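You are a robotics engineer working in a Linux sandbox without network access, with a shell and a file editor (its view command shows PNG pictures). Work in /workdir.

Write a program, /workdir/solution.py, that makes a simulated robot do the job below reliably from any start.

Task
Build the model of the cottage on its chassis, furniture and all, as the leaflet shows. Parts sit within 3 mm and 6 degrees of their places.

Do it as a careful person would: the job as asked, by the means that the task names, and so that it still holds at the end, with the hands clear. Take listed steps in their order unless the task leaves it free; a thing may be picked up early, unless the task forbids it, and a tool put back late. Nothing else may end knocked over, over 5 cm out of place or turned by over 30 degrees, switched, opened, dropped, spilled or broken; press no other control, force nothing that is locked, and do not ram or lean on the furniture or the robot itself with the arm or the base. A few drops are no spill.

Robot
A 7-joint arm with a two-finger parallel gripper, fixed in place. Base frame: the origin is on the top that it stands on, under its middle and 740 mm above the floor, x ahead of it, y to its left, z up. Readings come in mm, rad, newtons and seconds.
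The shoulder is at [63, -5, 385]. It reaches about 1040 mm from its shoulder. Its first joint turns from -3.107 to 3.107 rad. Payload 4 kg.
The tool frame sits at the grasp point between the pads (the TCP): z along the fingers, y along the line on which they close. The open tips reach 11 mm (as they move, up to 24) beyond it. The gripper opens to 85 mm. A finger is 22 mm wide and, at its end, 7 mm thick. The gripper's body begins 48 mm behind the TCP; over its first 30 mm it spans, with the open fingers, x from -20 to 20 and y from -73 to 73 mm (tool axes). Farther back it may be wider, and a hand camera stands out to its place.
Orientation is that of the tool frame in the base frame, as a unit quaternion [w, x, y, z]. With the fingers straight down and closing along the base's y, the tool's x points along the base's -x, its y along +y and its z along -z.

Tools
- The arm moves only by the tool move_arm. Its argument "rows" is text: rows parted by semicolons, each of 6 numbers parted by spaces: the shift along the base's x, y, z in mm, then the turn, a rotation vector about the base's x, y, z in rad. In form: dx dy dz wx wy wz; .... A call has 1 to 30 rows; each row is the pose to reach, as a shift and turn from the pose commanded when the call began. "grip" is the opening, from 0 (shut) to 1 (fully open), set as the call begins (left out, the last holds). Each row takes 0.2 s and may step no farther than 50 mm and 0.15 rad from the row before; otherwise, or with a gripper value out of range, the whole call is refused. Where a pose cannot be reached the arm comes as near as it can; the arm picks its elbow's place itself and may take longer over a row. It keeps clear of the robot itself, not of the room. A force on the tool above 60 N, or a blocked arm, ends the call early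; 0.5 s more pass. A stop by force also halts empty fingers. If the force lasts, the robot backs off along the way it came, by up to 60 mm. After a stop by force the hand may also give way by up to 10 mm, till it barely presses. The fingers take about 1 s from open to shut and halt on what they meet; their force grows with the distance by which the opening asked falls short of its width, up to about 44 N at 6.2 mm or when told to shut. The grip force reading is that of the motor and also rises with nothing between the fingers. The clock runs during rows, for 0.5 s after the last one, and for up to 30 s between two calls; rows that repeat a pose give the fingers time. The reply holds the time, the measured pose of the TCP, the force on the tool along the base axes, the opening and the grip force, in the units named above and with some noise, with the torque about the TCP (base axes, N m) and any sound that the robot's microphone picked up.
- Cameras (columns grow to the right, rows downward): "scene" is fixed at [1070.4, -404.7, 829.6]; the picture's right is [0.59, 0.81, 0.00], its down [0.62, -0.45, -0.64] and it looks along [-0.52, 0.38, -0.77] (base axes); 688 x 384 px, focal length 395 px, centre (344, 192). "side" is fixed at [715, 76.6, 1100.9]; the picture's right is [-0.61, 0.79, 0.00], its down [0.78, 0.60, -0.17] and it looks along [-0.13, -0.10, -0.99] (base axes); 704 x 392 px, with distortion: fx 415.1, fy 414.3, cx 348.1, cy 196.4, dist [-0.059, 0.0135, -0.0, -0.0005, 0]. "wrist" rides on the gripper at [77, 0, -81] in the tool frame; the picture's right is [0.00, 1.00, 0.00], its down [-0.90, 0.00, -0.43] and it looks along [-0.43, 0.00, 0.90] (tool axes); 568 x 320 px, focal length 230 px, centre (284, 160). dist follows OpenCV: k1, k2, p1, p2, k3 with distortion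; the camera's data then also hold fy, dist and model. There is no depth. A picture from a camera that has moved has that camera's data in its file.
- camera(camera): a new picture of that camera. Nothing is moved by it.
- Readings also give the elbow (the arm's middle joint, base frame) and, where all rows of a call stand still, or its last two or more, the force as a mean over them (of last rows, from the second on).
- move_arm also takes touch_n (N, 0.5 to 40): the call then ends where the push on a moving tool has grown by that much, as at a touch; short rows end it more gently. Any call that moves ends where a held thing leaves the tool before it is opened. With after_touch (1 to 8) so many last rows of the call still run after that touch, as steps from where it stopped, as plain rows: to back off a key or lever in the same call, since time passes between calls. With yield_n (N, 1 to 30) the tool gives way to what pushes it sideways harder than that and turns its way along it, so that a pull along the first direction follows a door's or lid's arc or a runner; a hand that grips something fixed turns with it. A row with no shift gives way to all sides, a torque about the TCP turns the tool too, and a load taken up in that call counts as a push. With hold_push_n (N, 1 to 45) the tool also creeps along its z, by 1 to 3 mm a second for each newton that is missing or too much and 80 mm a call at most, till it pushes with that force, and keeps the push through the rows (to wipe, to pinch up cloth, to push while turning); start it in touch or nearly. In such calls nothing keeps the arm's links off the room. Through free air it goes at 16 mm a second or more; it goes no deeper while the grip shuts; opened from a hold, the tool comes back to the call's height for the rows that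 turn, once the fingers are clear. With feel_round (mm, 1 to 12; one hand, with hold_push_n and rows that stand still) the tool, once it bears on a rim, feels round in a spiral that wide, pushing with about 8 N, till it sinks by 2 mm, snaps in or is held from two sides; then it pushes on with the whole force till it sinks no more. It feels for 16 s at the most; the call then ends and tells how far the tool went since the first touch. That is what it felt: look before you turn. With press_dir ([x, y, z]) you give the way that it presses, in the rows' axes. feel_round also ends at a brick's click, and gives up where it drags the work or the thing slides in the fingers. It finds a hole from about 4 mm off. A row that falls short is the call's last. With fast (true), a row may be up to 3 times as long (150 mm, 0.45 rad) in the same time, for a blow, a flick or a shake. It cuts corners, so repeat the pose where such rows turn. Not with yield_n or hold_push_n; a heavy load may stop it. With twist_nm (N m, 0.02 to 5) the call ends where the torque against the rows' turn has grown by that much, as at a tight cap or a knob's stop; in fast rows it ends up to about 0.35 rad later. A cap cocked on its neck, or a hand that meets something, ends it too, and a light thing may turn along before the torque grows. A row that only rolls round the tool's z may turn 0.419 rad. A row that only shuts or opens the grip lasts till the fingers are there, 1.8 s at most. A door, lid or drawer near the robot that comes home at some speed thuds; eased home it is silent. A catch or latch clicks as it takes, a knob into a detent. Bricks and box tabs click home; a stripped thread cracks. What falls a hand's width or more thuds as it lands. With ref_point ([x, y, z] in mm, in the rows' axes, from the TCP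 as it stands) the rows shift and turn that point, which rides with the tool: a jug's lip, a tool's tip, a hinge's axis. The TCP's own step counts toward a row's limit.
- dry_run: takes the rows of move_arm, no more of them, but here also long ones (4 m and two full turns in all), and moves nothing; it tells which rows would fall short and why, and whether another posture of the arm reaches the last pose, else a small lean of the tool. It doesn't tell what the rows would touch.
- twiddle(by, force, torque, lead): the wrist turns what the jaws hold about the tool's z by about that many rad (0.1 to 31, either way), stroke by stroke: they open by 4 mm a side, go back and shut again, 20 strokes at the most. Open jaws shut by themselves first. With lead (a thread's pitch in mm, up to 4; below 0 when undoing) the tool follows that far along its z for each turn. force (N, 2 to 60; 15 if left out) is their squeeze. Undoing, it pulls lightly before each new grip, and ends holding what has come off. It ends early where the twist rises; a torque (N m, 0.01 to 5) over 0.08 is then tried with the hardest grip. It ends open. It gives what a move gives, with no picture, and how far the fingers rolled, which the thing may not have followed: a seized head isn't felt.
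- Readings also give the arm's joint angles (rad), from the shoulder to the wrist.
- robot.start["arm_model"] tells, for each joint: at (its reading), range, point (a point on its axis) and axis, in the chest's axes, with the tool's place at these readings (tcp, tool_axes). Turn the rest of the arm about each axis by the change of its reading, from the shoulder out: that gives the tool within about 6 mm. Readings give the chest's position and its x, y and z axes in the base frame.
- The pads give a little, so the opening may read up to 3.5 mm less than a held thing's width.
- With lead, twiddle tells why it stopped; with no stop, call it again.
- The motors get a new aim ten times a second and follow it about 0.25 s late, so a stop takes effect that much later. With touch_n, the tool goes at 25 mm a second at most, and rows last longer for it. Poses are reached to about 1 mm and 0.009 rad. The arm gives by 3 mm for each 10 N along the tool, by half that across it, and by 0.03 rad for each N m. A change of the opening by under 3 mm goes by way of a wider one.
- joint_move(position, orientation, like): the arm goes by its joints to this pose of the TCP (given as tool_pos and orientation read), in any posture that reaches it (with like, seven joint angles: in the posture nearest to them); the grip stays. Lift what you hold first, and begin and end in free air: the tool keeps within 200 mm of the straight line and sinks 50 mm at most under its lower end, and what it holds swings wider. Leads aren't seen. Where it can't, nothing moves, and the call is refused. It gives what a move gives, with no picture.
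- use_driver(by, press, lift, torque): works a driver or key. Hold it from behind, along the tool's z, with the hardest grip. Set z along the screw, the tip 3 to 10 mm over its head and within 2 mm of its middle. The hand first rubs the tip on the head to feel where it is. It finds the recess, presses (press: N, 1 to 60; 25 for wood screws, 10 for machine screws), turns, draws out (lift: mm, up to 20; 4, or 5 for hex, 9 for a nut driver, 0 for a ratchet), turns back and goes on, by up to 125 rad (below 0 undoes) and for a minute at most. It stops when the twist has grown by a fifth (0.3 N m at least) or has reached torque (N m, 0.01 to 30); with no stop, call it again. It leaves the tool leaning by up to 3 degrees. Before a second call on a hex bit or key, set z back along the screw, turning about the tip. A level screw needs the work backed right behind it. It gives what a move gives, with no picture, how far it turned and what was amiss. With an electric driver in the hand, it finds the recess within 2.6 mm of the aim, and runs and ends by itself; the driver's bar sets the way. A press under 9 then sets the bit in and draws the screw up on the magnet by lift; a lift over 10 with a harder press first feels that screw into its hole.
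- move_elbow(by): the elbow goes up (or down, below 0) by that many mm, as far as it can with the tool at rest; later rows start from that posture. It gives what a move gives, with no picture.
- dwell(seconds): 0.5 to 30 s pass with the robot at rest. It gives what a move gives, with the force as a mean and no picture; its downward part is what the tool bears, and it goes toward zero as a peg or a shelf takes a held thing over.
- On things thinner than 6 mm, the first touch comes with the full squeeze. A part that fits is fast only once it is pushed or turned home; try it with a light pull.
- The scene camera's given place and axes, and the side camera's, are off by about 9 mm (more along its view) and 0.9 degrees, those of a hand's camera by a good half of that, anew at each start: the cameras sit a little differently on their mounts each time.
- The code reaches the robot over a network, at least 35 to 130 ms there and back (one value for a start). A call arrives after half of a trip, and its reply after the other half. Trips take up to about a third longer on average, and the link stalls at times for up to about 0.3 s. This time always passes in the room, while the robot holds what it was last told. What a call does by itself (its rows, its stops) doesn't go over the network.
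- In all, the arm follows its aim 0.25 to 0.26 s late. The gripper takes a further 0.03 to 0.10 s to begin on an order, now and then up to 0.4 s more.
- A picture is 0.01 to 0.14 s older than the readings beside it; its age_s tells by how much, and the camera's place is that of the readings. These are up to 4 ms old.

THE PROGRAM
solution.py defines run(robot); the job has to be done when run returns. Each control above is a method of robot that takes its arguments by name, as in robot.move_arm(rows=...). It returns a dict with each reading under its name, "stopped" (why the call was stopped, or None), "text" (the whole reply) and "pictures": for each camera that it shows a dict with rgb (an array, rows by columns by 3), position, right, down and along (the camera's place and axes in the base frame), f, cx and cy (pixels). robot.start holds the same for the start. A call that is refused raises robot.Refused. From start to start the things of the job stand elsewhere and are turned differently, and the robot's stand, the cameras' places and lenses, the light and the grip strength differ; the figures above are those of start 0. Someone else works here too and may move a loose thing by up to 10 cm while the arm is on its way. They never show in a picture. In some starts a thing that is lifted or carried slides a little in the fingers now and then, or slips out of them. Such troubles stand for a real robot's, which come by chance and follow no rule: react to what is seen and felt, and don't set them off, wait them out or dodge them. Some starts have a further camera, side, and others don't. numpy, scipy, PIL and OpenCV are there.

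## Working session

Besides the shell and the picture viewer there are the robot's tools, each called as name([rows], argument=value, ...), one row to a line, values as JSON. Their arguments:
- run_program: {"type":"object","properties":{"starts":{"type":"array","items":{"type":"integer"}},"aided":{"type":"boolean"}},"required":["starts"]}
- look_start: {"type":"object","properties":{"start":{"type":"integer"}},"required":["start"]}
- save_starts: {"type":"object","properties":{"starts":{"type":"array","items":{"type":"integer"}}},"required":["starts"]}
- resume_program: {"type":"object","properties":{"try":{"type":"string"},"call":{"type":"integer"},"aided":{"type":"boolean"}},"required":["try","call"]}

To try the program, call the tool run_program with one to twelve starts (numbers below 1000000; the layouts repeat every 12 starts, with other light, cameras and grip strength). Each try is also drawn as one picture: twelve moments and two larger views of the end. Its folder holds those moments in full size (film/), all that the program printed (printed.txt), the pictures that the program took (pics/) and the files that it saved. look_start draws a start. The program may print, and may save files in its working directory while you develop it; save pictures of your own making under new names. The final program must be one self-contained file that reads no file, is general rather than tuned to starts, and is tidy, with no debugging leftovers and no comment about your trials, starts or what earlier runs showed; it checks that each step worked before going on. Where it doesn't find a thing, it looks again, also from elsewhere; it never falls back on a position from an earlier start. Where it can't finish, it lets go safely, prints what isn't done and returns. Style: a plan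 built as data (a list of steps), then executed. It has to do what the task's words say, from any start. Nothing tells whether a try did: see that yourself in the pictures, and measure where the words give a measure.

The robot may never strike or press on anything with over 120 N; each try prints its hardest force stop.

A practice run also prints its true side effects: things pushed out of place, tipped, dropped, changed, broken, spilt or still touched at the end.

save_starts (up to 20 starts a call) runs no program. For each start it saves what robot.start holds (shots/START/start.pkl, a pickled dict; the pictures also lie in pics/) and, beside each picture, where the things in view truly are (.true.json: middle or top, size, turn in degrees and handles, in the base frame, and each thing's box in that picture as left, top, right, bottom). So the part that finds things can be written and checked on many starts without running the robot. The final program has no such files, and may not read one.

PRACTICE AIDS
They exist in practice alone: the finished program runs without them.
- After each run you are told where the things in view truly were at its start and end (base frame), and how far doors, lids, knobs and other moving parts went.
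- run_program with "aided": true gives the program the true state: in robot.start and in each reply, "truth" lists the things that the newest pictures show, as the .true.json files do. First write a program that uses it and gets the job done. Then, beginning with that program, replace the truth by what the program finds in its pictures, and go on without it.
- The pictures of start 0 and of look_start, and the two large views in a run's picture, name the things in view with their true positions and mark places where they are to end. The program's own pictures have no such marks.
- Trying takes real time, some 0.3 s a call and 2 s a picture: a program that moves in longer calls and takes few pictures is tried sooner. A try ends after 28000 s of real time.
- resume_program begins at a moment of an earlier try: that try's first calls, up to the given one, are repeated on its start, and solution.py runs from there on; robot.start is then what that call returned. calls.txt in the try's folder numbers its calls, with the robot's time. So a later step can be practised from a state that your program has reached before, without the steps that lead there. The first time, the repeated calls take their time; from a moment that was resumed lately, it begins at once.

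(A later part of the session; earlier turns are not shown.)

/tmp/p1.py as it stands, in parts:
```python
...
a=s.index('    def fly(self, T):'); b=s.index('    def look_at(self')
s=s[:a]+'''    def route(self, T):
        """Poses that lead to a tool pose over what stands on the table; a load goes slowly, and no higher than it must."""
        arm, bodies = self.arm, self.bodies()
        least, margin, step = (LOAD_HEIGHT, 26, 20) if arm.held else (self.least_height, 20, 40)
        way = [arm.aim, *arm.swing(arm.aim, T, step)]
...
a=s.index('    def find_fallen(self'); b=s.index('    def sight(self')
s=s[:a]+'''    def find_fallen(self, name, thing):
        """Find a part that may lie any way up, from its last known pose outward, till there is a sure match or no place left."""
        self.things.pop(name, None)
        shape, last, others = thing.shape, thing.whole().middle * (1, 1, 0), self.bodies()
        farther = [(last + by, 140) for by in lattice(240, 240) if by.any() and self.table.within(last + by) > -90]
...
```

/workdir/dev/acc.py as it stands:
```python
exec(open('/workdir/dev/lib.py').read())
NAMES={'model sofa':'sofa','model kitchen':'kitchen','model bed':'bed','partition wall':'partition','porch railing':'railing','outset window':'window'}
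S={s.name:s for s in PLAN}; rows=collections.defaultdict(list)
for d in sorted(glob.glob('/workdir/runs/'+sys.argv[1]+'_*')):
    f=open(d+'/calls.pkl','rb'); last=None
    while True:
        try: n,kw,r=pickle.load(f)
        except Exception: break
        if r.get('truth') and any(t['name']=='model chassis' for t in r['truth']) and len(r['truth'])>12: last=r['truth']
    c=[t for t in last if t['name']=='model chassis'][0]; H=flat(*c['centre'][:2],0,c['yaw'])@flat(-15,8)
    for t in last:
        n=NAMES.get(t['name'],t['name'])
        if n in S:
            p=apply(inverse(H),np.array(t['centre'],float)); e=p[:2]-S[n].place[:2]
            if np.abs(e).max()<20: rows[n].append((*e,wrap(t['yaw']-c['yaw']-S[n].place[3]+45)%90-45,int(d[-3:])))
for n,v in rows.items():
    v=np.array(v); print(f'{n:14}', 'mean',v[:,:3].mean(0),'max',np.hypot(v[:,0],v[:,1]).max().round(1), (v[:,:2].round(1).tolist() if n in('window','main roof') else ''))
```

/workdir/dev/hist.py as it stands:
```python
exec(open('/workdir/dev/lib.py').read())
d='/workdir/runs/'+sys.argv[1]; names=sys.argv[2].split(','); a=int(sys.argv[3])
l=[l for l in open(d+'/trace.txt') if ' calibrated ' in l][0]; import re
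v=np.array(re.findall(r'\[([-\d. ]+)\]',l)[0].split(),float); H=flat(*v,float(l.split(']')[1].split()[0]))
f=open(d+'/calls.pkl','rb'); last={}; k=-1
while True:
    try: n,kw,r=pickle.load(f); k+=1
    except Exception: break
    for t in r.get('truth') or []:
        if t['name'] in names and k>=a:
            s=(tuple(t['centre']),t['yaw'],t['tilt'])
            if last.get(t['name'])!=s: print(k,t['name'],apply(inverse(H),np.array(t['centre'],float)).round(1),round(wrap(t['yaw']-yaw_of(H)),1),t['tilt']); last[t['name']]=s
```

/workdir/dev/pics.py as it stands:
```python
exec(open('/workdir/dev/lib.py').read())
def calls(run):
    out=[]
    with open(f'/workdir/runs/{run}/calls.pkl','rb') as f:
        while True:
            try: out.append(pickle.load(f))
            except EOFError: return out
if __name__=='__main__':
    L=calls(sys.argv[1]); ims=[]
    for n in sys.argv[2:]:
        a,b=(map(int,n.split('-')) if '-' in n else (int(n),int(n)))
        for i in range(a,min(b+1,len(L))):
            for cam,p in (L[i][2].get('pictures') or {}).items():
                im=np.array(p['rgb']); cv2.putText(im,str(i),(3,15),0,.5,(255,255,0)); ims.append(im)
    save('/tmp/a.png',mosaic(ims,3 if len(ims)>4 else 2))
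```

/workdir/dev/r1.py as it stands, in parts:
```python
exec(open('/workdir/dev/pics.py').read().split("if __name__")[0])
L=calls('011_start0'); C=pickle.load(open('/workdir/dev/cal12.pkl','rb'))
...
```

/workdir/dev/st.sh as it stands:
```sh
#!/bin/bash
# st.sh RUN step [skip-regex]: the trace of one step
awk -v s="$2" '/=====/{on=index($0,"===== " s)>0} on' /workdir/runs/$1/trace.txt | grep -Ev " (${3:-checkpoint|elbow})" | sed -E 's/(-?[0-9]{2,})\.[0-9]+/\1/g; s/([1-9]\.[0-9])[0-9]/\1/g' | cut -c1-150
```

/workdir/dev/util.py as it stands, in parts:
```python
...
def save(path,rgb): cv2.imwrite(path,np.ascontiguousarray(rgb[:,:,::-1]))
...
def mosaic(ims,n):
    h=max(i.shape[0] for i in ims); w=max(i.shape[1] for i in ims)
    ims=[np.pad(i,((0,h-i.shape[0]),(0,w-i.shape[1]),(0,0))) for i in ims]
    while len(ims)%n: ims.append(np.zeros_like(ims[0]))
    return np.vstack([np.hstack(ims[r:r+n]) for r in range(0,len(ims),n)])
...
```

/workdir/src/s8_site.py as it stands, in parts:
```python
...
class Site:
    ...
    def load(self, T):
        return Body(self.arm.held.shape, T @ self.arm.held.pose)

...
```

run_program(starts=[204,205,206,207,208,209,210,211,212,213,214,215], aided=true)

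```text
start 204: the program ran to its end; ended at 1085 s after 602 calls; force stops 0; side effects: none; picture: runs/029_start204/film.png
truly, at the start (base frame, mm): model chassis middle [465.0, -106.0, 23.0], turned 136.0 degrees; long wall middle [649.0, -383.0, 48.0], turned 144.0 degrees; notched wall middle [682.0, -339.0, 48.0], turned 144.0 degrees; end wall middle [760.0, -328.0, 48.0], turned 144.0 degrees; entrance wall middle [668.0, -261.0, 48.0], turned 144.0 degrees; partition wall middle [793.0, -283.0, 44.0], turned 144.0 degrees; porch railing middle [701.0, -216.0, 28.0], turned 144.0 degrees; outset window middle [430.0, 138.0, 19.0], turned -44.0 degrees; model bed middle [703.0, -65.0, 18.0], turned 121.0 degrees; model kitchen middle [647.0, 17.0, 18.0], turned 160.0 degrees; model sofa middle [519.0, 57.0, 17.0], turned -173.0 degrees; porch post middle [354.0, 161.0, 47.0], turned 125.0 degrees; porch post middle [318.0, 136.0, 47.0], turned 125.0 degrees; porch post middle [328.0, 197.0, 47.0], turned 125.0 degrees; porch post middle [293.0, 172.0, 47.0], turned 125.0 degrees; main roof middle [221.0, 60.0, 27.0], turned 143.0 degrees
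truly, at the end (base frame, mm): model chassis middle [464.0, -107.0, 23.0], turned 136.0 degrees; long wall middle [437.0, -157.0, 75.0], turned -44.0 degrees; notched wall middle [503.0, -88.0, 75.0], turned 136.0 degrees; end wall middle [536.0, -186.0, 75.0], turned 46.0 degrees; entrance wall middle [404.0, -59.0, 75.0], turned -134.0 degrees; partition wall middle [487.0, -139.0, 71.0], turned -134.0 degrees; porch railing middle [360.0, -17.0, 55.0], turned -133.0 degrees; outset window middle [496.0, -74.0, 95.0], turned 136.0 degrees; model bed middle [512.0, -163.0, 54.0], turned 136.0 degrees; model kitchen middle [472.0, -97.0, 54.0], turned 136.0 degrees; model sofa middle [410.0, -107.0, 53.0], turned 136.0 degrees; porch post middle [392.0, 16.0, 75.0], turned 136.0 degrees; porch post middle [394.0, -41.0, 51.0], turned 127.0 degrees; porch post middle [328.0, -50.0, 75.0], turned 46.0 degrees; porch post middle [358.0, -80.0, 75.0], turned 46.0 degrees; main roof middle [470.0, -122.0, 135.0], turned 136.0 degrees
post 4: it slipped from the fingers; trying again
GIVEN UP post 4
main roof: it does not go into its place; trying again

start 205: the program ran to its end; ended at 1043 s after 626 calls; force stops 0; side effects: none; picture: runs/029_start205/film.png
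truly, at the start (base frame, mm): model chassis middle [448.0, -129.0, 23.0], turned 136.0 degrees; long wall middle [627.0, -379.0, 48.0], turned 137.0 degrees; notched wall middle [664.0, -339.0, 48.0], turned 137.0 degrees; end wall middle [743.0, -337.0, 48.0], turned 137.0 degrees; entrance wall middle [660.0, -260.0, 48.0], turned 137.0 degrees; partition wall middle [781.0, -297.0, 44.0], turned 137.0 degrees; porch railing middle [697.0, -219.0, 28.0], turned 137.0 degrees; outset window middle [527.0, 101.0, 19.0], turned 68.0 degrees; model bed middle [842.0, -196.0, 18.0], turned 49.0 degrees; model kitchen middle [731.0, -112.0, 18.0], turned 86.0 degrees; model sofa middle [494.0, 148.0, 17.0], turned 69.0 degrees; porch post middle [331.0, 161.0, 47.0], turned 141.0 degrees; porch post middle [304.0, 127.0, 47.0], turned 141.0 degrees; porch post middle [297.0, 189.0, 47.0], turned 141.0 degrees; porch post middle [270.0, 155.0, 47.0], turned 141.0 degrees; main roof middle [190.0, 95.0, 27.0], turned 137.0 degrees
truly, at the end (base frame, mm): model chassis middle [448.0, -129.0, 23.0], turned 136.0 degrees; long wall middle [420.0, -180.0, 75.0], turned -44.0 degrees; notched wall middle [486.0, -110.0, 75.0], turned 136.0 degrees; end wall middle [519.0, -209.0, 75.0], turned 46.0 degrees; entrance wall middle [386.0, -80.0, 75.0], turned -134.0 degrees; partition wall middle [471.0, -162.0, 71.0], turned -134.0 degrees; porch railing middle [344.0, -40.0, 55.0], turned -134.0 degrees; outset window middle [479.0, -96.0, 95.0], turned 136.0 degrees; model bed middle [496.0, -186.0, 54.0], turned 136.0 degrees; model kitchen middle [456.0, -119.0, 54.0], turned 136.0 degrees; model sofa middle [393.0, -129.0, 53.0], turned 136.0 degrees; porch post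 middle [311.0, -73.0, 75.0], turned 136.0 degrees; porch post middle [375.0, -7.0, 75.0], turned 136.0 degrees; porch post middle [342.0, -102.0, 75.0], turned 46.0 degrees; porch post middle [405.0, -36.0, 75.0], turned 137.0 degrees; main roof middle [451.0, -143.0, 135.0], turned 137.0 degrees
notched wall: it slipped from the fingers; trying again
post 4: it slipped from the fingers; trying again
window: it slipped from the fingers; trying again
window: the fingers did not close on it; trying again

start 206: the program ran to its end; ended at 1357 s after 725 calls; force stops 0; side effects: none; picture: runs/029_start206/film.png
truly, at the start (base frame, mm): model chassis middle [435.0, -80.0, 23.0], turned 137.0 degrees; long wall middle [675.0, -372.0, 48.0], turned 130.0 degrees; notched wall middle [717.0, -336.0, 48.0], turned 130.0 degrees; end wall middle [796.0, -344.0, 48.0], turned 130.0 degrees; entrance wall middle [722.0, -257.0, 48.0], turned 130.0 degrees; partition wall middle [838.0, -308.0, 44.0], turned 130.0 degrees; porch railing middle [764.0, -221.0, 28.0], turned 130.0 degrees; outset window middle [473.0, 129.0, 19.0], turned -16.0 degrees; model bed middle [646.0, -54.0, 18.0], turned 83.0 degrees; model kitchen middle [608.0, 64.0, 18.0], turned -75.0 degrees; model sofa middle [494.0, 45.0, 17.0], turned 17.0 degrees; porch post middle [374.0, 169.0, 47.0], turned 118.0 degrees; porch post middle [335.0, 148.0, 47.0], turned 118.0 degrees; porch post middle [353.0, 208.0, 47.0], turned 118.0 degrees; porch post middle [314.0, 187.0, 47.0], turned 118.0 degrees; main roof middle [202.0, 100.0, 27.0], turned 139.0 degrees
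truly, at the end (base frame, mm): model chassis middle [435.0, -80.0, 23.0], turned 137.0 degrees; long wall middle [408.0, -131.0, 75.0], turned -43.0 degrees; notched wall middle [473.0, -61.0, 75.0], turned 137.0 degrees; end wall middle [508.0, -159.0, 75.0], turned 47.0 degrees; entrance wall middle [372.0, -34.0, 75.0], turned -133.0 degrees; partition wall middle [458.0, -113.0, 71.0], turned -133.0 degrees; porch railing middle [329.0, 7.0, 55.0], turned 47.0 degrees; outset window middle [466.0, -47.0, 95.0], turned 137.0 degrees; model bed middle [484.0, -136.0, 54.0], turned 137.0 degrees; model kitchen middle [442.0, -70.0, 54.0], turned 137.0 degrees; model sofa middle [380.0, -82.0, 53.0], turned 137.0 degrees; porch post middle [360.0, 41.0, 75.0], turned 137.0 degrees; porch post middle [391.0, 12.0, 75.0], turned 137.0 degrees; porch post middle [257.0, -49.0, 5.0], turned -155.0 degrees; porch post middle [328.0, -56.0, 75.0], turned 47.0 degrees; main roof middle [440.0, -96.0, 135.0], turned 137.0 degrees
post 1: it slipped from the fingers; trying again
post 1: it slipped from the fingers; trying again
GIVEN UP post 1
porch roof: it does not go into its place; trying again

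start 207: the program ran to its end; ended at 861 s after 516 calls; force stops 0; side effects: none; picture: runs/029_start207/film.png
truly, at the start (base frame, mm): model chassis middle [307.0, -317.0, 23.0], turned 90.0 degrees; long wall middle [225.0, -639.0, 48.0], turned 92.0 degrees; notched wall middle [280.0, -637.0, 48.0], turned 92.0 degrees; end wall middle [337.0, -691.0, 48.0], turned 92.0 degrees; entrance wall middle [333.0, -577.0, 48.0], turned 92.0 degrees; partition wall middle [392.0, -689.0, 44.0], turned 92.0 degrees; porch railing middle [388.0, -575.0, 28.0], turned 92.0 degrees; outset window middle [449.0, -271.0, 19.0], turned -154.0 degrees; model bed middle [475.0, -543.0, 18.0], turned -85.0 degrees; model kitchen middle [171.0, -370.0, 18.0], turned 85.0 degrees; model sofa middle [488.0, -82.0, 17.0], turned -117.0 degrees; porch post middle [399.0, -93.0, 47.0], turned 90.0 degrees; porch post middle [355.0, -93.0, 47.0], turned 90.0 degrees; porch post middle [399.0, -49.0, 47.0], turned 90.0 degrees; porch post middle [355.0, -49.0, 47.0], turned 90.0 degrees; main roof middle [233.0, 3.0, 27.0], turned 92.0 degrees
truly, at the end (base frame, mm): model chassis middle [307.0, -317.0, 23.0], turned 90.0 degrees; long wall middle [251.0, -332.0, 75.0], turned -90.0 degrees; notched wall middle [347.0, -332.0, 75.0], turned 90.0 degrees; end wall middle [299.0, -424.0, 75.0], turned 0.0 degrees; entrance wall middle [299.0, -240.0, 75.0], turned -180.0 degrees; partition wall middle [299.0, -356.0, 71.0], turned 180.0 degrees; porch railing middle [299.0, -180.0, 55.0], turned -180.0 degrees; outset window middle [352.0, -316.0, 95.0], turned 90.0 degrees; model bed middle [299.0, -391.0, 54.0], turned 90.0 degrees; model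 kitchen middle [319.0, -316.0, 54.0], turned 90.0 degrees; model sofa middle [269.0, -278.0, 53.0], turned 90.0 degrees; porch post middle [345.0, -180.0, 75.0], turned 90.0 degrees; porch post middle [345.0, -222.0, 75.0], turned 90.0 degrees; porch post middle [253.0, -180.0, 75.0], turned 90.0 degrees; porch post middle [252.0, -222.0, 75.0], turned 0.0 degrees; main roof middle [298.0, -333.0, 135.0], turned 90.0 degrees
porch roof: it slipped from the fingers; trying again

start 208: the program ran to its end; ended at 1079 s after 582 calls; force stops 0; side effects: none; picture: runs/029_start208/film.png
truly, at the start (base frame, mm): model chassis middle [298.0, 364.0, 23.0], turned 96.0 degrees; long wall middle [312.0, 45.0, 48.0], turned 95.0 degrees; notched wall middle [367.0, 49.0, 48.0], turned 95.0 degrees; end wall middle [426.0, -3.0, 48.0], turned 95.0 degrees; entrance wall middle [417.0, 111.0, 48.0], turned 95.0 degrees; partition wall middle [481.0, 2.0, 44.0], turned 95.0 degrees; porch railing middle [472.0, 115.0, 28.0], turned 95.0 degrees; outset window middle [444.0, 416.0, 19.0], turned 60.0 degrees; model bed middle [448.0, 245.0, 18.0], turned 156.0 degrees; model kitchen middle [515.0, 413.0, 18.0], turned 98.0 degrees; model sofa middle [447.0, 344.0, 17.0], turned -146.0 degrees; porch post middle [459.0, 621.0, 47.0], turned 101.0 degrees; porch post middle [416.0, 613.0, 47.0], turned 101.0 degrees; porch post middle [451.0, 664.0, 47.0], turned 101.0 degrees; porch post middle [408.0, 656.0, 47.0], turned 101.0 degrees; main roof middle [291.0, 687.0, 27.0], turned 97.0 degrees
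truly, at the end (base frame, mm): model chassis middle [298.0, 364.0, 23.0], turned 96.0 degrees; long wall middle [244.0, 343.0, 75.0], turned -84.0 degrees; notched wall middle [340.0, 353.0, 75.0], turned 96.0 degrees; end wall middle [302.0, 256.0, 75.0], turned 6.0 degrees; entrance wall middle [283.0, 440.0, 75.0], turned -174.0 degrees; partition wall middle [295.0, 324.0, 71.0], turned -174.0 degrees; porch railing middle [277.0, 500.0, 55.0], turned -174.0 degrees; outset window middle [344.0, 368.0, 95.0], turned 96.0 degrees; model bed middle [298.0, 289.0, 54.0], turned 96.0 degrees; model kitchen middle [311.0, 366.0, 54.0], turned 96.0 degrees; model sofa middle [257.0, 399.0, 53.0], turned 96.0 degrees; porch post middle [323.0, 504.0, 75.0], turned 96.0 degrees; porch post middle [327.0, 462.0, 75.0], turned 96.0 degrees; porch post middle [231.0, 495.0, 75.0], turned 96.0 degrees; porch post middle [235.0, 453.0, 75.0], turned -85.0 degrees; main roof middle [292.0, 349.0, 135.0], turned 96.0 degrees
partition: it slipped from the fingers; trying again
long wall: it does not go into its place; trying again

start 209: the program ran to its end; ended at 1275 s after 752 calls; force stops 0; side effects: none; picture: runs/029_start209/film.png
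truly, at the start (base frame, mm): model chassis middle [318.0, 356.0, 23.0], turned 90.0 degrees; long wall middle [302.0, -24.0, 48.0], turned 114.0 degrees; notched wall middle [352.0, -1.0, 48.0], turned 114.0 degrees; end wall middle [426.0, -30.0, 48.0], turned 114.0 degrees; entrance wall middle [379.0, 74.0, 48.0], turned 114.0 degrees; partition wall middle [476.0, -8.0, 44.0], turned 114.0 degrees; porch railing middle [429.0, 96.0, 28.0], turned 114.0 degrees; outset window middle [502.0, 405.0, 19.0], turned 4.0 degrees; model bed middle [480.0, 510.0, 18.0], turned -162.0 degrees; model kitchen middle [494.0, 343.0, 18.0], turned 99.0 degrees; model sofa middle [486.0, 776.0, 17.0], turned 111.0 degrees; porch post middle [467.0, 572.0, 47.0], turned 87.0 degrees; porch post middle [423.0, 574.0, 47.0], turned 87.0 degrees; porch post middle [469.0, 615.0, 47.0], turned 87.0 degrees; porch post middle [425.0, 618.0, 47.0], turned 87.0 degrees; main roof middle [228.0, 697.0, 27.0], turned 89.0 degrees
truly, at the end (base frame, mm): model chassis middle [318.0, 356.0, 23.0], turned 90.0 degrees; long wall middle [262.0, 341.0, 75.0], turned -90.0 degrees; notched wall middle [358.0, 341.0, 75.0], turned 90.0 degrees; end wall middle [310.0, 249.0, 75.0], turned 0.0 degrees; entrance wall middle [309.0, 433.0, 75.0], turned -180.0 degrees; partition wall middle [310.0, 317.0, 71.0], turned -180.0 degrees; porch railing middle [309.0, 493.0, 55.0], turned -179.0 degrees; outset window middle [363.0, 357.0, 95.0], turned 90.0 degrees; model bed middle [310.0, 282.0, 54.0], turned 90.0 degrees; model kitchen middle [330.0, 357.0, 54.0], turned 90.0 degrees; model sofa middle [280.0, 395.0, 53.0], turned 91.0 degrees; porch post middle [355.0, 493.0, 75.0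], turned 90.0 degrees; porch post middle [356.0, 451.0, 75.0], turned 90.0 degrees; porch post middle [263.0, 493.0, 75.0], turned 90.0 degrees; porch post middle [263.0, 451.0, 75.0], turned 0.0 degrees; main roof middle [309.0, 341.0, 135.0], turned 90.0 degrees
long wall: it slipped from the fingers; trying again
long wall: it does not go into its place; trying again

start 210: the program ran to its end; ended at 1032 s after 579 calls; force stops 0; side effects: none; picture: runs/029_start210/film.png
truly, at the start (base frame, mm): model chassis middle [467.0, -92.0, 23.0], turned 146.0 degrees; long wall middle [593.0, -420.0, 48.0], turned 132.0 degrees; notched wall middle [634.0, -383.0, 48.0], turned 132.0 degrees; end wall middle [713.0, -389.0, 48.0], turned 132.0 degrees; entrance wall middle [637.0, -304.0, 48.0], turned 132.0 degrees; partition wall middle [754.0, -353.0, 44.0], turned 132.0 degrees; porch railing middle [678.0, -268.0, 28.0], turned 132.0 degrees; outset window middle [637.0, -4.0, 19.0], turned -25.0 degrees; model bed middle [444.0, 198.0, 18.0], turned -121.0 degrees; model kitchen middle [717.0, -101.0, 18.0], turned 73.0 degrees; model sofa middle [592.0, 56.0, 17.0], turned -95.0 degrees; porch post middle [378.0, 165.0, 47.0], turned 146.0 degrees; porch post middle [354.0, 128.0, 47.0], turned 146.0 degrees; porch post middle [342.0, 189.0, 47.0], turned 146.0 degrees; porch post middle [317.0, 153.0, 47.0], turned 146.0 degrees; main roof middle [218.0, 90.0, 27.0], turned 139.0 degrees
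truly, at the end (base frame, mm): model chassis middle [467.0, -93.0, 23.0], turned 146.0 degrees; long wall middle [448.0, -147.0, 75.0], turned -34.0 degrees; notched wall middle [502.0, -68.0, 75.0], turned 146.0 degrees; end wall middle [552.0, -159.0, 75.0], turned 56.0 degrees; entrance wall middle [399.0, -56.0, 75.0], turned -124.0 degrees; partition wall middle [495.0, -121.0, 71.0], turned -124.0 degrees; porch railing middle [349.0, -22.0, 55.0], turned 56.0 degrees; outset window middle [492.0, -55.0, 95.0], turned 146.0 degrees; model bed middle [524.0, -141.0, 54.0], turned 145.0 degrees; model kitchen middle [473.0, -82.0, 54.0], turned 146.0 degrees; model sofa middle [414.0, -102.0, 53.0], turned 146.0 degrees; porch post middle [323.0, -60.0, 75.0], turned 146.0 degrees; porch post middle [375.0, 16.0, 75.0], turned 146.0 degrees; porch post middle [358.0, -84.0, 75.0], turned 55.0 degrees; porch post middle [410.0, -8.0, 75.0], turned 145.0 degrees; main roof middle [474.0, -108.0, 135.0], turned 146.0 degrees
bed: the fingers did not close on it; trying again
end wall: it slipped from the fingers; trying again
window: it slipped from the fingers; trying again

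start 211: the program ran to its end; ended at 1157 s after 680 calls; force stops 0; side effects: none; picture: runs/029_start211/film.png
truly, at the start (base frame, mm): model chassis middle [237.0, -388.0, 23.0], turned 97.0 degrees; long wall middle [190.0, -726.0, 48.0], turned 102.0 degrees; notched wall middle [244.0, -714.0, 48.0], turned 102.0 degrees; end wall middle [310.0, -758.0, 48.0], turned 102.0 degrees; entrance wall middle [285.0, -647.0, 48.0], turned 102.0 degrees; partition wall middle [363.0, -746.0, 44.0], turned 102.0 degrees; porch railing middle [339.0, -635.0, 28.0], turned 102.0 degrees; outset window middle [484.0, -201.0, 19.0], turned 102.0 degrees; model bed middle [461.0, -484.0, 18.0], turned -90.0 degrees; model kitchen middle [409.0, -408.0, 18.0], turned 64.0 degrees; model sofa middle [410.0, -261.0, 17.0], turned -101.0 degrees; porch post middle [360.0, -176.0, 47.0], turned 83.0 degrees; porch post middle [316.0, -170.0, 47.0], turned 83.0 degrees; porch post middle [365.0, -132.0, 47.0], turned 83.0 degrees; porch post middle [322.0, -126.0, 47.0], turned 83.0 degrees; main roof middle [202.0, -35.0, 27.0], turned 86.0 degrees
truly, at the end (base frame, mm): model chassis middle [236.0, -388.0, 23.0], turned 97.0 degrees; long wall middle [182.0, -409.0, 75.0], turned -83.0 degrees; notched wall middle [278.0, -398.0, 75.0], turned 97.0 degrees; end wall middle [241.0, -495.0, 75.0], turned 7.0 degrees; entrance wall middle [220.0, -312.0, 75.0], turned -173.0 degrees; partition wall middle [233.0, -427.0, 71.0], turned -173.0 degrees; porch railing middle [213.0, -253.0, 55.0], turned -174.0 degrees; outset window middle [282.0, -382.0, 95.0], turned 97.0 degrees; model bed middle [237.0, -462.0, 54.0], turned 97.0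 degrees; model kitchen middle [249.0, -386.0, 54.0], turned 97.0 degrees; model sofa middle [194.0, -353.0, 53.0], turned 97.0 degrees; porch post middle [258.0, -248.0, 75.0], turned 97.0 degrees; porch post middle [263.0, -289.0, 75.0], turned 96.0 degrees; porch post middle [167.0, -258.0, 75.0], turned 7.0 degrees; porch post middle [172.0, -300.0, 75.0], turned 7.0 degrees; main roof middle [230.0, -403.0, 135.0], turned 97.0 degrees
notched wall: it slipped from the fingers; trying again
notched wall: it does not go into its place; trying again

start 212: the program ran to its end; ended at 1106 s after 615 calls; force stops 0; side effects: none; picture: runs/029_start212/film.png
truly, at the start (base frame, mm): model chassis middle [236.0, -392.0, 23.0], turned 89.0 degrees; long wall middle [157.0, -715.0, 48.0], turned 80.0 degrees; notched wall middle [211.0, -725.0, 48.0], turned 80.0 degrees; end wall middle [256.0, -790.0, 48.0], turned 80.0 degrees; entrance wall middle [275.0, -678.0, 48.0], turned 80.0 degrees; partition wall middle [310.0, -799.0, 44.0], turned 80.0 degrees; porch railing middle [329.0, -687.0, 28.0], turned 80.0 degrees; outset window middle [390.0, -286.0, 19.0], turned -47.0 degrees; model bed middle [434.0, -454.0, 18.0], turned 124.0 degrees; model kitchen middle [389.0, -545.0, 18.0], turned -168.0 degrees; model sofa middle [303.0, -190.0, 17.0], turned 5.0 degrees; porch post middle [418.0, -166.0, 47.0], turned 91.0 degrees; porch post middle [374.0, -167.0, 47.0], turned 91.0 degrees; porch post middle [417.0, -122.0, 47.0], turned 91.0 degrees; porch post middle [373.0, -123.0, 47.0], turned 91.0 degrees; main roof middle [227.0, -57.0, 27.0], turned 96.0 degrees
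truly, at the end (base frame, mm): model chassis middle [236.0, -392.0, 23.0], turned 89.0 degrees; long wall middle [179.0, -406.0, 75.0], turned -91.0 degrees; notched wall middle [275.0, -408.0, 75.0], turned 89.0 degrees; end wall middle [227.0, -499.0, 75.0], turned -1.0 degrees; entrance wall middle [229.0, -315.0, 75.0], turned 179.0 degrees; partition wall middle [227.0, -431.0, 71.0], turned 179.0 degrees; porch railing middle [229.0, -255.0, 55.0], turned 179.0 degrees; outset window middle [281.0, -394.0, 95.0], turned 89.0 degrees; model bed middle [227.0, -466.0, 54.0], turned 89.0 degrees; model kitchen middle [248.0, -391.0, 54.0], turned 89.0 degrees; model sofa middle [198.0, -353.0, 53.0], turned 89.0 degrees; porch post middle [275.0, -256.0, 75.0], turned 89.0 degrees; porch post middle [274.0, -298.0, 75.0], turned 89.0 degrees; porch post middle [183.0, -254.0, 75.0], turned 89.0 degrees; porch post middle [183.0, -297.0, 75.0], turned -1.0 degrees; main roof middle [226.0, -407.0, 135.0], turned 90.0 degrees
sofa: it slipped from the fingers; trying again
bed: the fingers did not close on it; trying again
window: it slipped from the fingers; trying again

start 213: the program ran to its end; ended at 1587 s after 860 calls; force stops 0; side effects: none; picture: runs/029_start213/film.png
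truly, at the start (base frame, mm): model chassis middle [218.0, -367.0, 23.0], turned 93.0 degrees; long wall middle [170.0, -713.0, 48.0], turned 100.0 degrees; notched wall middle [225.0, -703.0, 48.0], turned 100.0 degrees; end wall middle [289.0, -750.0, 48.0], turned 100.0 degrees; entrance wall middle [269.0, -638.0, 48.0], turned 100.0 degrees; partition wall middle [343.0, -741.0, 44.0], turned 100.0 degrees; porch railing middle [323.0, -628.0, 28.0], turned 100.0 degrees; outset window middle [368.0, -368.0, 19.0], turned -71.0 degrees; model bed middle [362.0, -445.0, 18.0], turned -174.0 degrees; model kitchen middle [437.0, -706.0, 18.0], turned -1.0 degrees; model sofa middle [438.0, -410.0, 17.0], turned -31.0 degrees; porch post middle [404.0, -189.0, 47.0], turned 108.0 degrees; porch post middle [362.0, -203.0, 47.0], turned 108.0 degrees; porch post middle [391.0, -147.0, 47.0], turned 108.0 degrees; porch post middle [349.0, -161.0, 47.0], turned 108.0 degrees; main roof middle [202.0, -34.0, 27.0], turned 81.0 degrees
truly, at the end (base frame, mm): model chassis middle [218.0, -367.0, 23.0], turned 93.0 degrees; long wall middle [162.0, -385.0, 75.0], turned -87.0 degrees; notched wall middle [259.0, -380.0, 75.0], turned 93.0 degrees; end wall middle [215.0, -474.0, 75.0], turned 3.0 degrees; entrance wall middle [206.0, -290.0, 75.0], turned -177.0 degrees; partition wall middle [212.0, -406.0, 71.0], turned -177.0 degrees; porch railing middle [203.0, -231.0, 55.0], turned -177.0 degrees; outset window middle [264.0, -365.0, 95.0], turned 93.0 degrees; model bed middle [213.0, -441.0, 54.0], turned 93.0 degrees; model kitchen middle [230.0, -365.0, 54.0], turned 93.0 degrees; model sofa middle [178.0, -330.0, 53.0], turned 93.0 degrees; porch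 post middle [249.0, -228.0, 75.0], turned 93.0 degrees; porch post middle [251.0, -270.0, 75.0], turned 93.0 degrees; porch post middle [157.0, -233.0, 75.0], turned 93.0 degrees; porch post middle [159.0, -275.0, 75.0], turned 92.0 degrees; main roof middle [210.0, -383.0, 135.0], turned 93.0 degrees
porch roof: it slipped from the fingers; trying again
main roof: it slipped from the fingers; trying again
steps: it slipped from the fingers; trying again

start 214: the program ran to its end; ended at 966 s after 520 calls; force stops 0; side effects: none; picture: runs/029_start214/film.png
truly, at the start (base frame, mm): model chassis middle [267.0, -321.0, 23.0], turned 87.0 degrees; long wall middle [219.0, -637.0, 48.0], turned 86.0 degrees; notched wall middle [274.0, -641.0, 48.0], turned 86.0 degrees; end wall middle [324.0, -703.0, 48.0], turned 86.0 degrees; entrance wall middle [333.0, -589.0, 48.0], turned 86.0 degrees; partition wall middle [379.0, -707.0, 44.0], turned 86.0 degrees; porch railing middle [388.0, -593.0, 28.0], turned 86.0 degrees; outset window middle [430.0, -483.0, 19.0], turned 180.0 degrees; model bed middle [482.0, -735.0, 18.0], turned -169.0 degrees; model kitchen middle [486.0, -176.0, 18.0], turned -172.0 degrees; model sofa middle [518.0, -311.0, 17.0], turned -73.0 degrees; porch post middle [474.0, -98.0, 47.0], turned 84.0 degrees; porch post middle [431.0, -93.0, 47.0], turned 84.0 degrees; porch post middle [479.0, -54.0, 47.0], turned 84.0 degrees; porch post middle [436.0, -49.0, 47.0], turned 84.0 degrees; main roof middle [227.0, -1.0, 27.0], turned 118.0 degrees
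truly, at the end (base frame, mm): model chassis middle [267.0, -322.0, 23.0], turned 87.0 degrees; long wall middle [210.0, -334.0, 75.0], turned -93.0 degrees; notched wall middle [306.0, -338.0, 75.0], turned 87.0 degrees; end wall middle [253.0, -428.0, 75.0], turned -3.0 degrees; entrance wall middle [263.0, -244.0, 75.0], turned 177.0 degrees; partition wall middle [257.0, -360.0, 71.0], turned 177.0 degrees; porch railing middle [266.0, -184.0, 55.0], turned 177.0 degrees; outset window middle [312.0, -323.0, 95.0], turned 87.0 degrees; model bed middle [255.0, -395.0, 54.0], turned 87.0 degrees; model kitchen middle [279.0, -321.0, 54.0], turned 87.0 degrees; model sofa middle [231.0, -280.0, 53.0], turned 87.0 degrees; porch post middle [313.0, -187.0, 75.0], turned 87.0 degrees; porch post middle [310.0, -229.0, 75.0], turned 87.0 degrees; porch post middle [220.0, -182.0, 75.0], turned -3.0 degrees; porch post middle [218.0, -224.0, 75.0], turned -3.0 degrees; main roof middle [258.0, -336.0, 135.0], turned 87.0 degrees
steps: it slipped from the fingers; trying again

start 215: the program ran to its end; ended at 1077 s after 623 calls; force stops 0; side effects: none; picture: runs/029_start215/film.png
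truly, at the start (base frame, mm): model chassis middle [312.0, -345.0, 23.0], turned 90.0 degrees; long wall middle [253.0, -636.0, 48.0], turned 83.0 degrees; notched wall middle [307.0, -643.0, 48.0], turned 83.0 degrees; end wall middle [355.0, -706.0, 48.0], turned 83.0 degrees; entrance wall middle [369.0, -593.0, 48.0], turned 83.0 degrees; partition wall middle [409.0, -713.0, 44.0], turned 83.0 degrees; porch railing middle [423.0, -600.0, 28.0], turned 83.0 degrees; outset window middle [183.0, -217.0, 19.0], turned -152.0 degrees; model bed middle [456.0, -463.0, 18.0], turned 112.0 degrees; model kitchen middle [474.0, -314.0, 18.0], turned 38.0 degrees; model sofa middle [471.0, -202.0, 17.0], turned 41.0 degrees; porch post middle [418.0, -71.0, 47.0], turned 73.0 degrees; porch post middle [376.0, -57.0, 47.0], turned 73.0 degrees; porch post middle [431.0, -29.0, 47.0], turned 73.0 degrees; porch post middle [389.0, -15.0, 47.0], turned 73.0 degrees; main roof middle [238.0, -51.0, 27.0], turned 80.0 degrees
truly, at the end (base frame, mm): model chassis middle [312.0, -345.0, 23.0], turned 90.0 degrees; long wall middle [256.0, -360.0, 75.0], turned -90.0 degrees; notched wall middle [352.0, -360.0, 75.0], turned 90.0 degrees; end wall middle [304.0, -452.0, 75.0], turned 0.0 degrees; entrance wall middle [304.0, -268.0, 75.0], turned -180.0 degrees; partition wall middle [304.0, -384.0, 71.0], turned -180.0 degrees; porch railing middle [304.0, -208.0, 55.0], turned 0.0 degrees; outset window middle [357.0, -346.0, 95.0], turned 90.0 degrees; model bed middle [304.0, -419.0, 54.0], turned 90.0 degrees; model kitchen middle [325.0, -344.0, 54.0], turned 90.0 degrees; model sofa middle [274.0, -306.0, 53.0], turned 90.0 degrees; porch post middle [350.0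, -208.0, 75.0], turned 89.0 degrees; porch post middle [350.0, -250.0, 75.0], turned 90.0 degrees; porch post middle [258.0, -208.0, 75.0], turned 0.0 degrees; porch post middle [258.0, -250.0, 75.0], turned -1.0 degrees; main roof middle [303.0, -360.0, 135.0], turned 90.0 degrees
kitchen: it slipped from the fingers; trying again
bed: it slipped from the fingers; trying again
```

```bash
cd /workdir; python dev/acc.py 029; grep -c INJECTED runs/029*/trace.txt | tr '\n' ' '; grep -h -B30 INJECTED runs/029*/trace.txt | grep ===== | wc -l; echo; dev/st.sh 029_start204 "post 4"; echo; dev/st.sh 029_start206 "post 1"
```

```text
long wall      mean [ 0.03 -0.01  0.  ] max 1.3 
notched wall   mean [ 0.12 -0.11  0.  ] max 1.1 
end wall       mean [-0.   -0.19  0.  ] max 1.2 
entrance wall  mean [ 0.27 -0.12  0.  ] max 1.6 
partition      mean [ 0.04 -0.16  0.  ] max 1.0 
railing        mean [ 0.07 -0.08  0.08] max 1.6 
window         mean [ 0.09 -0.32  0.  ] max 1.4 [[-0.1, -0.8], [0.6, -0.1], [-0.2, -0.1], [1.0, 0.1], [-0.8, -1.0], [1.0, 0.1], [0.5, -0.3], [0.3, -1.2], [-1.2, 0.1], [-0.4, -0.9], [1.4, 0.2], [-1.0, 0.1]]
bed            mean [ 0.07 -0.11 -0.08] max 1.2 
kitchen        mean [1.12 0.55 0.  ] max 1.9 
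sofa           mean [ 0.13 -0.07  0.08] max 1.1 
main roof      mean [0.42 0.38 0.17] max 3.1 [[0.3, -1.4], [3.1, -0.0], [0.4, 0.3], [-1.0, 1.0], [0.7, -0.5], [0.0, 1.0], [0.8, 0.5], [0.8, -0.2], [-0.2, 1.7], [-0.6, 0.8], [0.5, 0.3], [0.0, 1.0]]
runs/029_start204/trace.txt:1 runs/029_start205/trace.txt:1 runs/029_start206/trace.txt:2 runs/029_start207/trace.txt:1 runs/029_start208/trace.txt:1 runs/029_start209/trace.txt:1 runs/029_start210/trace.txt:1 runs/029_start211/trace.txt:1 runs/029_start212/trace.txt:1 runs/029_start213/trace.txt:1 runs/029_start214/trace.txt:1 runs/029_start215/trace.txt:1 24

#326 ===== post 4 587 26
#326 plan 0.00 0.00 10 0.00 [0.00 0.00 15] place 1.0
#329 sight post stand 0.79 111 0.00 [0.10 0.07 0.00 0.00 0.00 0.19]
#334 grip [-0.21 -0.29 -0.05 -0.10 0.05 -0.17] 10 10
#337 slide 1.3 1.3 [-0.52 0.51 -1.5] 0.10 true [0.20 -0.40 0.30 -0.20 0.00]
#337 sight chassis 0.73 432 0.00 [0.05 0.17 0.00 0.00 0.00 -0.02]
#338 INJECTED 0
#338 TROUBLE it slipped from the fingers
#338 FALLEN [420 -8.6 212]
#354 fallen 40 0.14 0.71 [393 -40 50] 6
#360 best 0.16 0.83 [393 -40 50] 9
#360 FOUND [393 -40 49] 89 [-1.1 -0.04 -0.07 -0.09 0.12 3.9] true [0.50 -0.00 1.1 27 90]
#360 TROUBLE there is no way to take hold of it
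#384 ===== post 4 711 59
#384 FALLEN [567 -46 231]
#399 fallen 40 0.14 0.74 [393 -41 51] 6
#405 best 0.16 0.78 [393 -40 50] 9
#405 FOUND [393 -40 50] 90 [-0.51 -0.04 0.00 -0.04 -0.03 1.3] true [0.50 -0.20 0.50 -17 90]
#405 TROUBLE there is no way to take hold of it
#405 GIVEN UP post 4

#253 ===== post 1 459 25
#253 plan 5.0 5.0 10 0.00 [0.00 0.00 15] place 1.0
#256 sight post stand 0.81 186 0.00 [-0.29 0.21 0.00 0.00 0.00 -0.02]
#259 grip [-0.59 -0.14 0.27 -0.15 -0.00 0.03] 10 10
#262 INJECTED 22
#262 TROUBLE it slipped from the fingers
#262 FALLEN [295 -28 212]
#278 fallen 40 0.07 0.53 [327 7.2 82] 6
#284 best 0.23 0.56 [331 19 54] 9
#284 fallen 140 0.14 0.51 [377 -92 110] 9
#291 best 0.23 0.56 [331 19 54] 12
#306 fallen 140 0.11 0.39 [339 65 15] 6
#312 best 0.23 0.56 [331 19 54] 21
#325 fallen 140 0.30 0.60 [378 141 16] 6
#331 best 0.28 0.65 [365 140 11] 30
#331 FOUND [364 140 11] 90 [0.00 -0.00 0.00 -0.00 0.00 0.00] true [-29 8.0 35 -0.60 0.00]
#331 TROUBLE there is no way to take hold of it
#448 ===== post 1 866 76
#448 FALLEN [536 -17 230]
#463 fallen 40 0.18 0.55 [364 139 11] 6
#469 best 0.14 0.56 [364 140 11] 9
#469 fallen 140 0.10 0.56 [445 -18 42] 9
#478 best 0.14 0.56 [364 140 11] 12
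#493 fallen 140 0.34 0.43 [283 -32 52] 6
#497 best 0.53 0.81 [283 -50 33] 20
#497 FOUND [283 -50 33] 38 [-0.00 -0.00 0.00 -0.00 0.00 -0.00] true [0.20 -0.40 -0.00 6.2 39]
#497 plan 13 45 10 0.00 [0.00 0.00 15] table 1.0
#502 sight post 1 0.62 53 0.00 [-0.26 0.70 0.47 -0.06 -0.19 0.24]
#505 grip [-0.03 0.67 -0.25 0.09 0.29 -0.07] 10 10
#509 INJECTED 2
#509 TROUBLE it slipped from the fingers
#509 FALLEN [324 -58 200]
#524 fallen 40 0.58 0.92 [256 -48 3.2] 6
#524 best 0.57 0.89 [256 -48 3.5] 6
#524 FOUND [257 -48 5.0] 90 [0.09 0.44 -0.25 -0.07 -0.15 7.6] true [-0.60 -0.50 -0.00 0.80 90]
#524 TROUBLE there is no way to take hold of it
#524 GIVEN UP post 1
```

```bash
cd /workdir && python dev/acc2.py 029 "main roof" | awk '$2!="main"{printf "%s %s %s | ", $1,$2,$5} $2=="end"{print ""}'; for s in 204 205; do echo "-- $s"; dev/st.sh 029_start$s "main roof" | cut -c1-110; done; dev/st.sh 029_start205 "chimney"; grep -h -A1 socket runs/029*/trace.txt | cut -c1-70
```

```text
204 steps (-0.4,-0.7,z135,t0) | 204 chimney (-0.4,-0.7,z135,t0) | 204 end (0.3,-1.4,z135,t0) | 
205 steps (1.7,0.0,z135,t0) | 205 chimney (1.7,0.0,z135,t0) | 205 end (3.1,-0.0,z135,t0) | 
206 steps (1.8,0.2,z135,t0) | 206 chimney (1.8,0.2,z135,t0) | 206 end (0.4,0.3,z135,t0) | 
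207 steps (-1.0,1.0,z135,t0) | 207 chimney (-1.0,1.0,z135,t0) | 207 end (-1.0,1.0,z135,t0) | 
208 steps (0.7,-0.5,z135,t0) | 208 chimney (0.7,-0.5,z135,t0) | 208 end (0.7,-0.5,z135,t0) | 
209 steps (0.0,1.0,z135,t0) | 209 chimney (0.0,1.0,z135,t0) | 209 end (0.0,1.0,z135,t0) | 
210 steps (-0.0,-0.0,z135,t0) | 210 chimney (-0.0,-0.0,z135,t0) | 210 end (0.8,0.5,z135,t0) | 
211 steps (0.8,-0.2,z135,t0) | 211 chimney (0.8,-0.2,z135,t0) | 211 end (0.8,-0.2,z135,t0) | 
212 steps (-0.2,1.7,z135,t0) | 212 chimney (-0.2,1.7,z135,t0) | 212 end (-0.2,1.7,z135,t0) | 
213 steps (0.4,0.8,z135,t0) | 213 chimney (0.4,0.8,z135,t0) | 213 end (-0.6,0.8,z135,t0) | 
214 steps (0.5,0.3,z135,t0) | 214 chimney (0.5,0.3,z135,t0) | 214 end (0.5,0.3,z135,t0) | 
215 steps (0.0,0.0,z135,t0) | 215 chimney (0.0,0.0,z135,t0) | 215 end (0.0,1.0,z135,t0) | 
-- 204
#426 ===== main roof 808 93
#426 plan 25 25 44 0.00 [30 0.00 45] place 1.0
#429 sight main roof 0.57 215 0.00 [-0.60 -0.14 0.00 0.00 0.00 -0.24]
#434 grip [0.12 -0.03 -0.43 -0.07 -0.09 -0.09] 43 44
#440 slide 1.3 1.3 [0.39 -0.90 1.7] 0.81 true [-0.10 0.30 -0.00 0.70 0.00]
#440 sight chassis 0.73 391 0.00 [0.28 1.2 0.00 0.00 0.00 0.21]
#443 slide 1.3 1.3 [-0.44 -0.24 0.53] 0.52 true [-0.50 0.00 0.30 0.60 0.00]
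#443 sight chassis 0.48 18 0.00 [0.62 5.0 0.00 0.00 0.00 -2.7]
#446 down [-0.05 0.25 6.3 0.01 0.07 0.34] True
#449 down [0.34 -0.86 6.4 0.30 -0.01 -0.28] True
#452 down [-0.44 0.55 6.3 0.11 -0.03 0.10] True
#455 down [-0.07 -0.31 6.1 0.11 -0.03 0.10] True
#458 down [-0.39 0.90 6.3 0.09 -0.04 0.20] True
#461 down [-0.31 0.05 6.2 0.09 -0.04 0.20] True
#464 down [-0.86 -0.43 6.3 0.09 -0.04 0.20] True
#467 down [-0.29 0.21 6.3 0.04 -0.09 -0.07] True
#470 down [0.48 0.27 6.3 0.04 -0.09 -0.07] True
#473 down [-0.12 0.81 6.4 0.04 -0.09 -0.07] True
#476 down [-0.51 -0.24 6.4 0.04 -0.09 -0.07] True
#479 down [-0.41 -0.31 6.3 0.04 -0.09 -0.07] True
#482 down [-0.13 0.23 6.4 0.04 -0.09 -0.07] True
#485 down [0.27 0.33 6.4 0.04 -0.09 -0.07] True
#488 down [-0.83 0.28 6.4 -0.01 0.04 -0.04] True
#491 down [-0.34 -0.79 5.9 0.23 0.26 0.12] True
#494 down [-0.41 0.16 6.1 0.07 0.07 0.09] True
#497 down [0.41 0.28 6.2 0.04 -0.09 -0.07] True
#500 down [-0.50 -0.50 6.4 0.02 -0.10 0.03] True
#503 down [-0.18 -0.20 6.3 0.04 -0.09 -0.07] True
#504 TROUBLE it does not go into its place
#507 slide 1.4 1.4 [0.01 -0.58 2.2] 0.36 true [-0.30 -0.30 0.50 0.20 0.00]
#508 put [0.50 -0.05 0.10 -0.16 -0.03 0.15] True
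#511 FALLEN [609 -25 115]
#526 fallen 40 0.22 0.77 [584 0.49 27] 6
#532 best 0.22 0.80 [584 0.57 27] 9
#532 FOUND [584 0.57 27] 0.14 [0.26 0.09 -1.0 0.00 -0.14 0.05] true [0.50 0.40 -0.60 0.20 0.00]
#532 plan 0.00 0.00 44 0.00 [0.00 0.00 15] place 1.0
#535 sight main roof 0.63 224 0.00 [-0.36 0.10 0.00 0.00 -0.00 -0.03]
#540 grip [0.21 -0.04 -0.01 -0.04 -0.11 -0.01] 43 44
#543 slide 1.4 1.4 [1.1 -1.6 1.1] 0.35 true [-0.40 0.00 0.10 0.20 0.00]
#543 sight chassis 0.65 387 0.00 [-0.75 -5.6 0.00 0.00 0.00 2.4]
#546 slide 1.6 1.6 [1.2 -1.4 1.2] 0.51 true [0.80 -0.60 -0.40 -0.00 0.00]
#546 sight chassis 0.24 33 0.00 [-5.0 -11 0.00 0.00 0.00 3.7]
#549 down [0.13 -0.61 0.60 0.04 -0.00 -0.12] True
#553 sight chassis 0.62 261 0.00 [0.08 -0.77 0.00 0.00 0.00 -0.23]
#555 sits [0.71 0.55 0.53 0.72 0.57] 372 [-0.57 -0.38 1.0 -0.88 0.40 -0.00] True 2 true [-0.40 0.40 0.90 0.20 
-- 205
#520 ===== main roof 884 64
#520 plan 35 35 44 0.00 [60 0.00 45] place 1.0
#530 sight main roof 0.53 207 0.00 [-0.58 -0.02 0.00 0.00 0.00 -0.22]
#534 grip [0.04 0.06 -0.11 -0.06 0.12 -0.11] 44 44
#543 slide 1.5 1.5 [-0.28 0.05 2.2] 0.33 true [-1.0 0.90 -0.60 0.60 0.00]
#543 sight chassis 0.58 323 0.00 [-0.14 0.38 0.00 0.00 0.00 0.42]
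#546 slide 1.1 1.1 [-0.45 -0.01 1.0] 1.0 true [-0.20 1.0 0.20 0.50 0.00]
#546 sight chassis 0.66 50 0.00 [-0.02 -1.4 0.00 0.00 0.00 0.40]
#549 down [0.98 -0.67 0.60 -0.04 0.03 -0.13] True
#553 sight chassis 0.54 329 0.00 [0.46 -0.29 0.00 0.00 0.00 -0.10]
#558 sits [0.62 0.55 0.48 0.61 0.48] 352 [0.98 -0.42 1.6 -0.49 -0.28 0.00] True 2 true [1.5 -0.20 0.90 0.40 0.
#582 ===== chimney 981 66
#582 plan 5.0 5.0 17 0.00 [0.00 0.00 15] place 1.0
#585 sight chimney 0.65 53 0.00 [0.07 -0.52 0.00 0.00 0.00 -0.04]
#590 grip [-0.26 -0.11 0.35 -0.20 -0.05 -0.08] 16 17
#593 slide 1.7 1.7 [-0.88 -0.85 -1.6] 0.91 true -
#593 sight chassis 0.49 433 0.00 [0.51 -0.07 0.00 0.00 0.00 -0.01]
#596 slide 1.7 1.7 [-1.0 -1.0 -1.9] 0.85 true -
#596 sight chassis 0.43 362 0.00 [0.08 -0.01 0.00 0.00 0.00 -0.02]
#596 socket 0.70 124 [-1.0 -0.72 0.00 0.00 0.00 0.03]
#598 down [-0.22 -0.11 9.8 0.02 -0.10 -0.02] True
#601 down [1.0 0.67 10 0.02 -0.10 -0.02] True
#604 down [0.72 0.01 10 0.02 -0.10 -0.02] True
#607 down [0.35 -0.86 10 0.02 -0.10 -0.02] True
#610 down [-0.15 -0.13 10 0.02 -0.10 -0.02] True
#613 down [-0.29 0.33 10 0.02 -0.10 -0.02] True
#616 down [0.05 -0.08 9.8 0.02 -0.10 -0.02] True
#619 down [0.23 -0.77 1.0 0.03 -0.09 0.08] True
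#623 sight chassis 0.48 503 0.00 [1.6 -0.22 0.00 0.00 0.00 0.01]
#625 sits [0.71 0.69 0.46] 99 [-0.35 -0.17 1.0 1.4 -1.5 0.07] True 2 true -
#626 END 0 1043 67
#593 socket 0.85 143 [0.10 0.81 0.00 0.00 0.00 -0.01]
#595 down [0.18 -0.08 0.90 -0.01 -0.04 -0.07] True
--
#596 socket 0.70 124 [-1.05 -0.72 0.00 0.00 0.00 0.03]
#598 down [-0.22 -0.11 9.80 0.02 -0.10 -0.02] True
--
#716 socket 0.77 114 [-1.11 -0.03 0.00 0.00 0.00 0.03]
#718 down [-0.55 -0.27 0.90 0.06 -0.06 0.06] True
--
#507 socket 0.77 119 [-0.10 0.01 0.00 0.00 0.00 0.03]
#509 down [0.23 -0.20 0.90 -0.07 0.00 -0.04] True
--
#563 socket 0.77 112 [-0.43 -0.15 0.00 0.00 0.00 0.01]
#566 down [0.07 -0.11 9.30 0.22 0.11 -0.06] True
--
#742 socket 0.77 122 [-1.22 -0.06 0.00 0.00 0.00 -0.01]
#745 down [0.35 -0.35 1.10 0.23 0.10 -0.10] True
--
#567 socket 0.71 106 [-0.28 -0.82 0.00 0.00 0.00 -0.05]
#570 down [-0.28 -0.31 1.30 0.23 -0.11 0.09] True
--
#671 socket 0.71 106 [-0.64 0.08 0.00 0.00 0.00 0.01]
#673 down [0.39 -0.08 1.10 -0.11 -0.09 -0.08] True
--
#605 socket 0.82 103 [0.11 -0.23 0.00 0.00 0.00 0.03]
#608 down [-0.23 0.33 1.20 0.00 -0.05 0.31] True
--
#851 socket 0.78 120 [-0.05 -0.12 0.00 0.00 0.00 -0.01]
#853 down [0.58 -0.10 -1.24 0.08 -0.21 0.25] True
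--
#510 socket 0.69 112 [-0.33 -0.24 0.00 0.00 0.00 0.00]
#513 down [-0.45 1.07 0.90 0.23 0.11 -0.26] True
--
#612 socket 0.68 115 [-0.10 -0.50 0.00 0.00 0.00 -0.01]
#614 down [-0.10 -0.39 1.00 -0.14 -0.11 0.18] True
```

```bash
cd /workdir && cat > /tmp/t.py <<'E'
exec(open('/workdir/dev/pics.py').read().split("if __name__")[0])
ims=[]
for run,ns in (('029_start204',range(355,361)),('029_start206',list(range(279,285))+list(range(518,525)))):
    L=calls(run)
    for i in ns:
        for cam,p in (L[i][2].get('pictures') or {}).items():
            im=np.array(p['rgb']); cv2.putText(im,run[-3:]+' '+str(i),(3,15),0,.5,(255,255,0)); ims.append(im)
save('/tmp/a.png',mosaic(ims,3))
E
python /tmp/t.py; python dev/hist.py 029_start206 "porch post" 262 | awk '$4>-70' | head -0; python - <<'E'
import pickle
f=open('/workdir/runs/029_start206/calls.pkl','rb')
for k in range(285): r=pickle.load(f)[2]
print([(t['centre'],t['yaw'],t['tilt']) for t in r['truth'] if 'post' in t['name']])
E
```

```text
[([374.0, 169.0, 47.0], 118.0, 0), ([335.0, 148.0, 47.0], 118.0, 0), ([284.0, -50.0, 34.0], 47.0, 38), ([314.0, 187.0, 47.0], 118.0, 0)]Traceback (most recent call last):
  File "/workdir/dev/hist.py", line 12, in <module>
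    if last.get(t['name'])!=s: print(k,t['name'],apply(inverse(H),np.array(t['centre'],float)).round(1),round(wrap(t['yaw']-yaw_of(H)),1),t['tilt']); last[t['name']]=s
                               ~~~~~^^^^^^^^^^^^^^^^^^^^^^^^^^^^^^^^^^^^^^^^^^^^^^^^^^^^^^^^^^^^^^^^^^^^^^^^^^^^^^^^^^^^^^^^^^^^^^^^^^^^^^^^^^^^^^^^
BrokenPipeError: [Errno 32] Broken pipe
```

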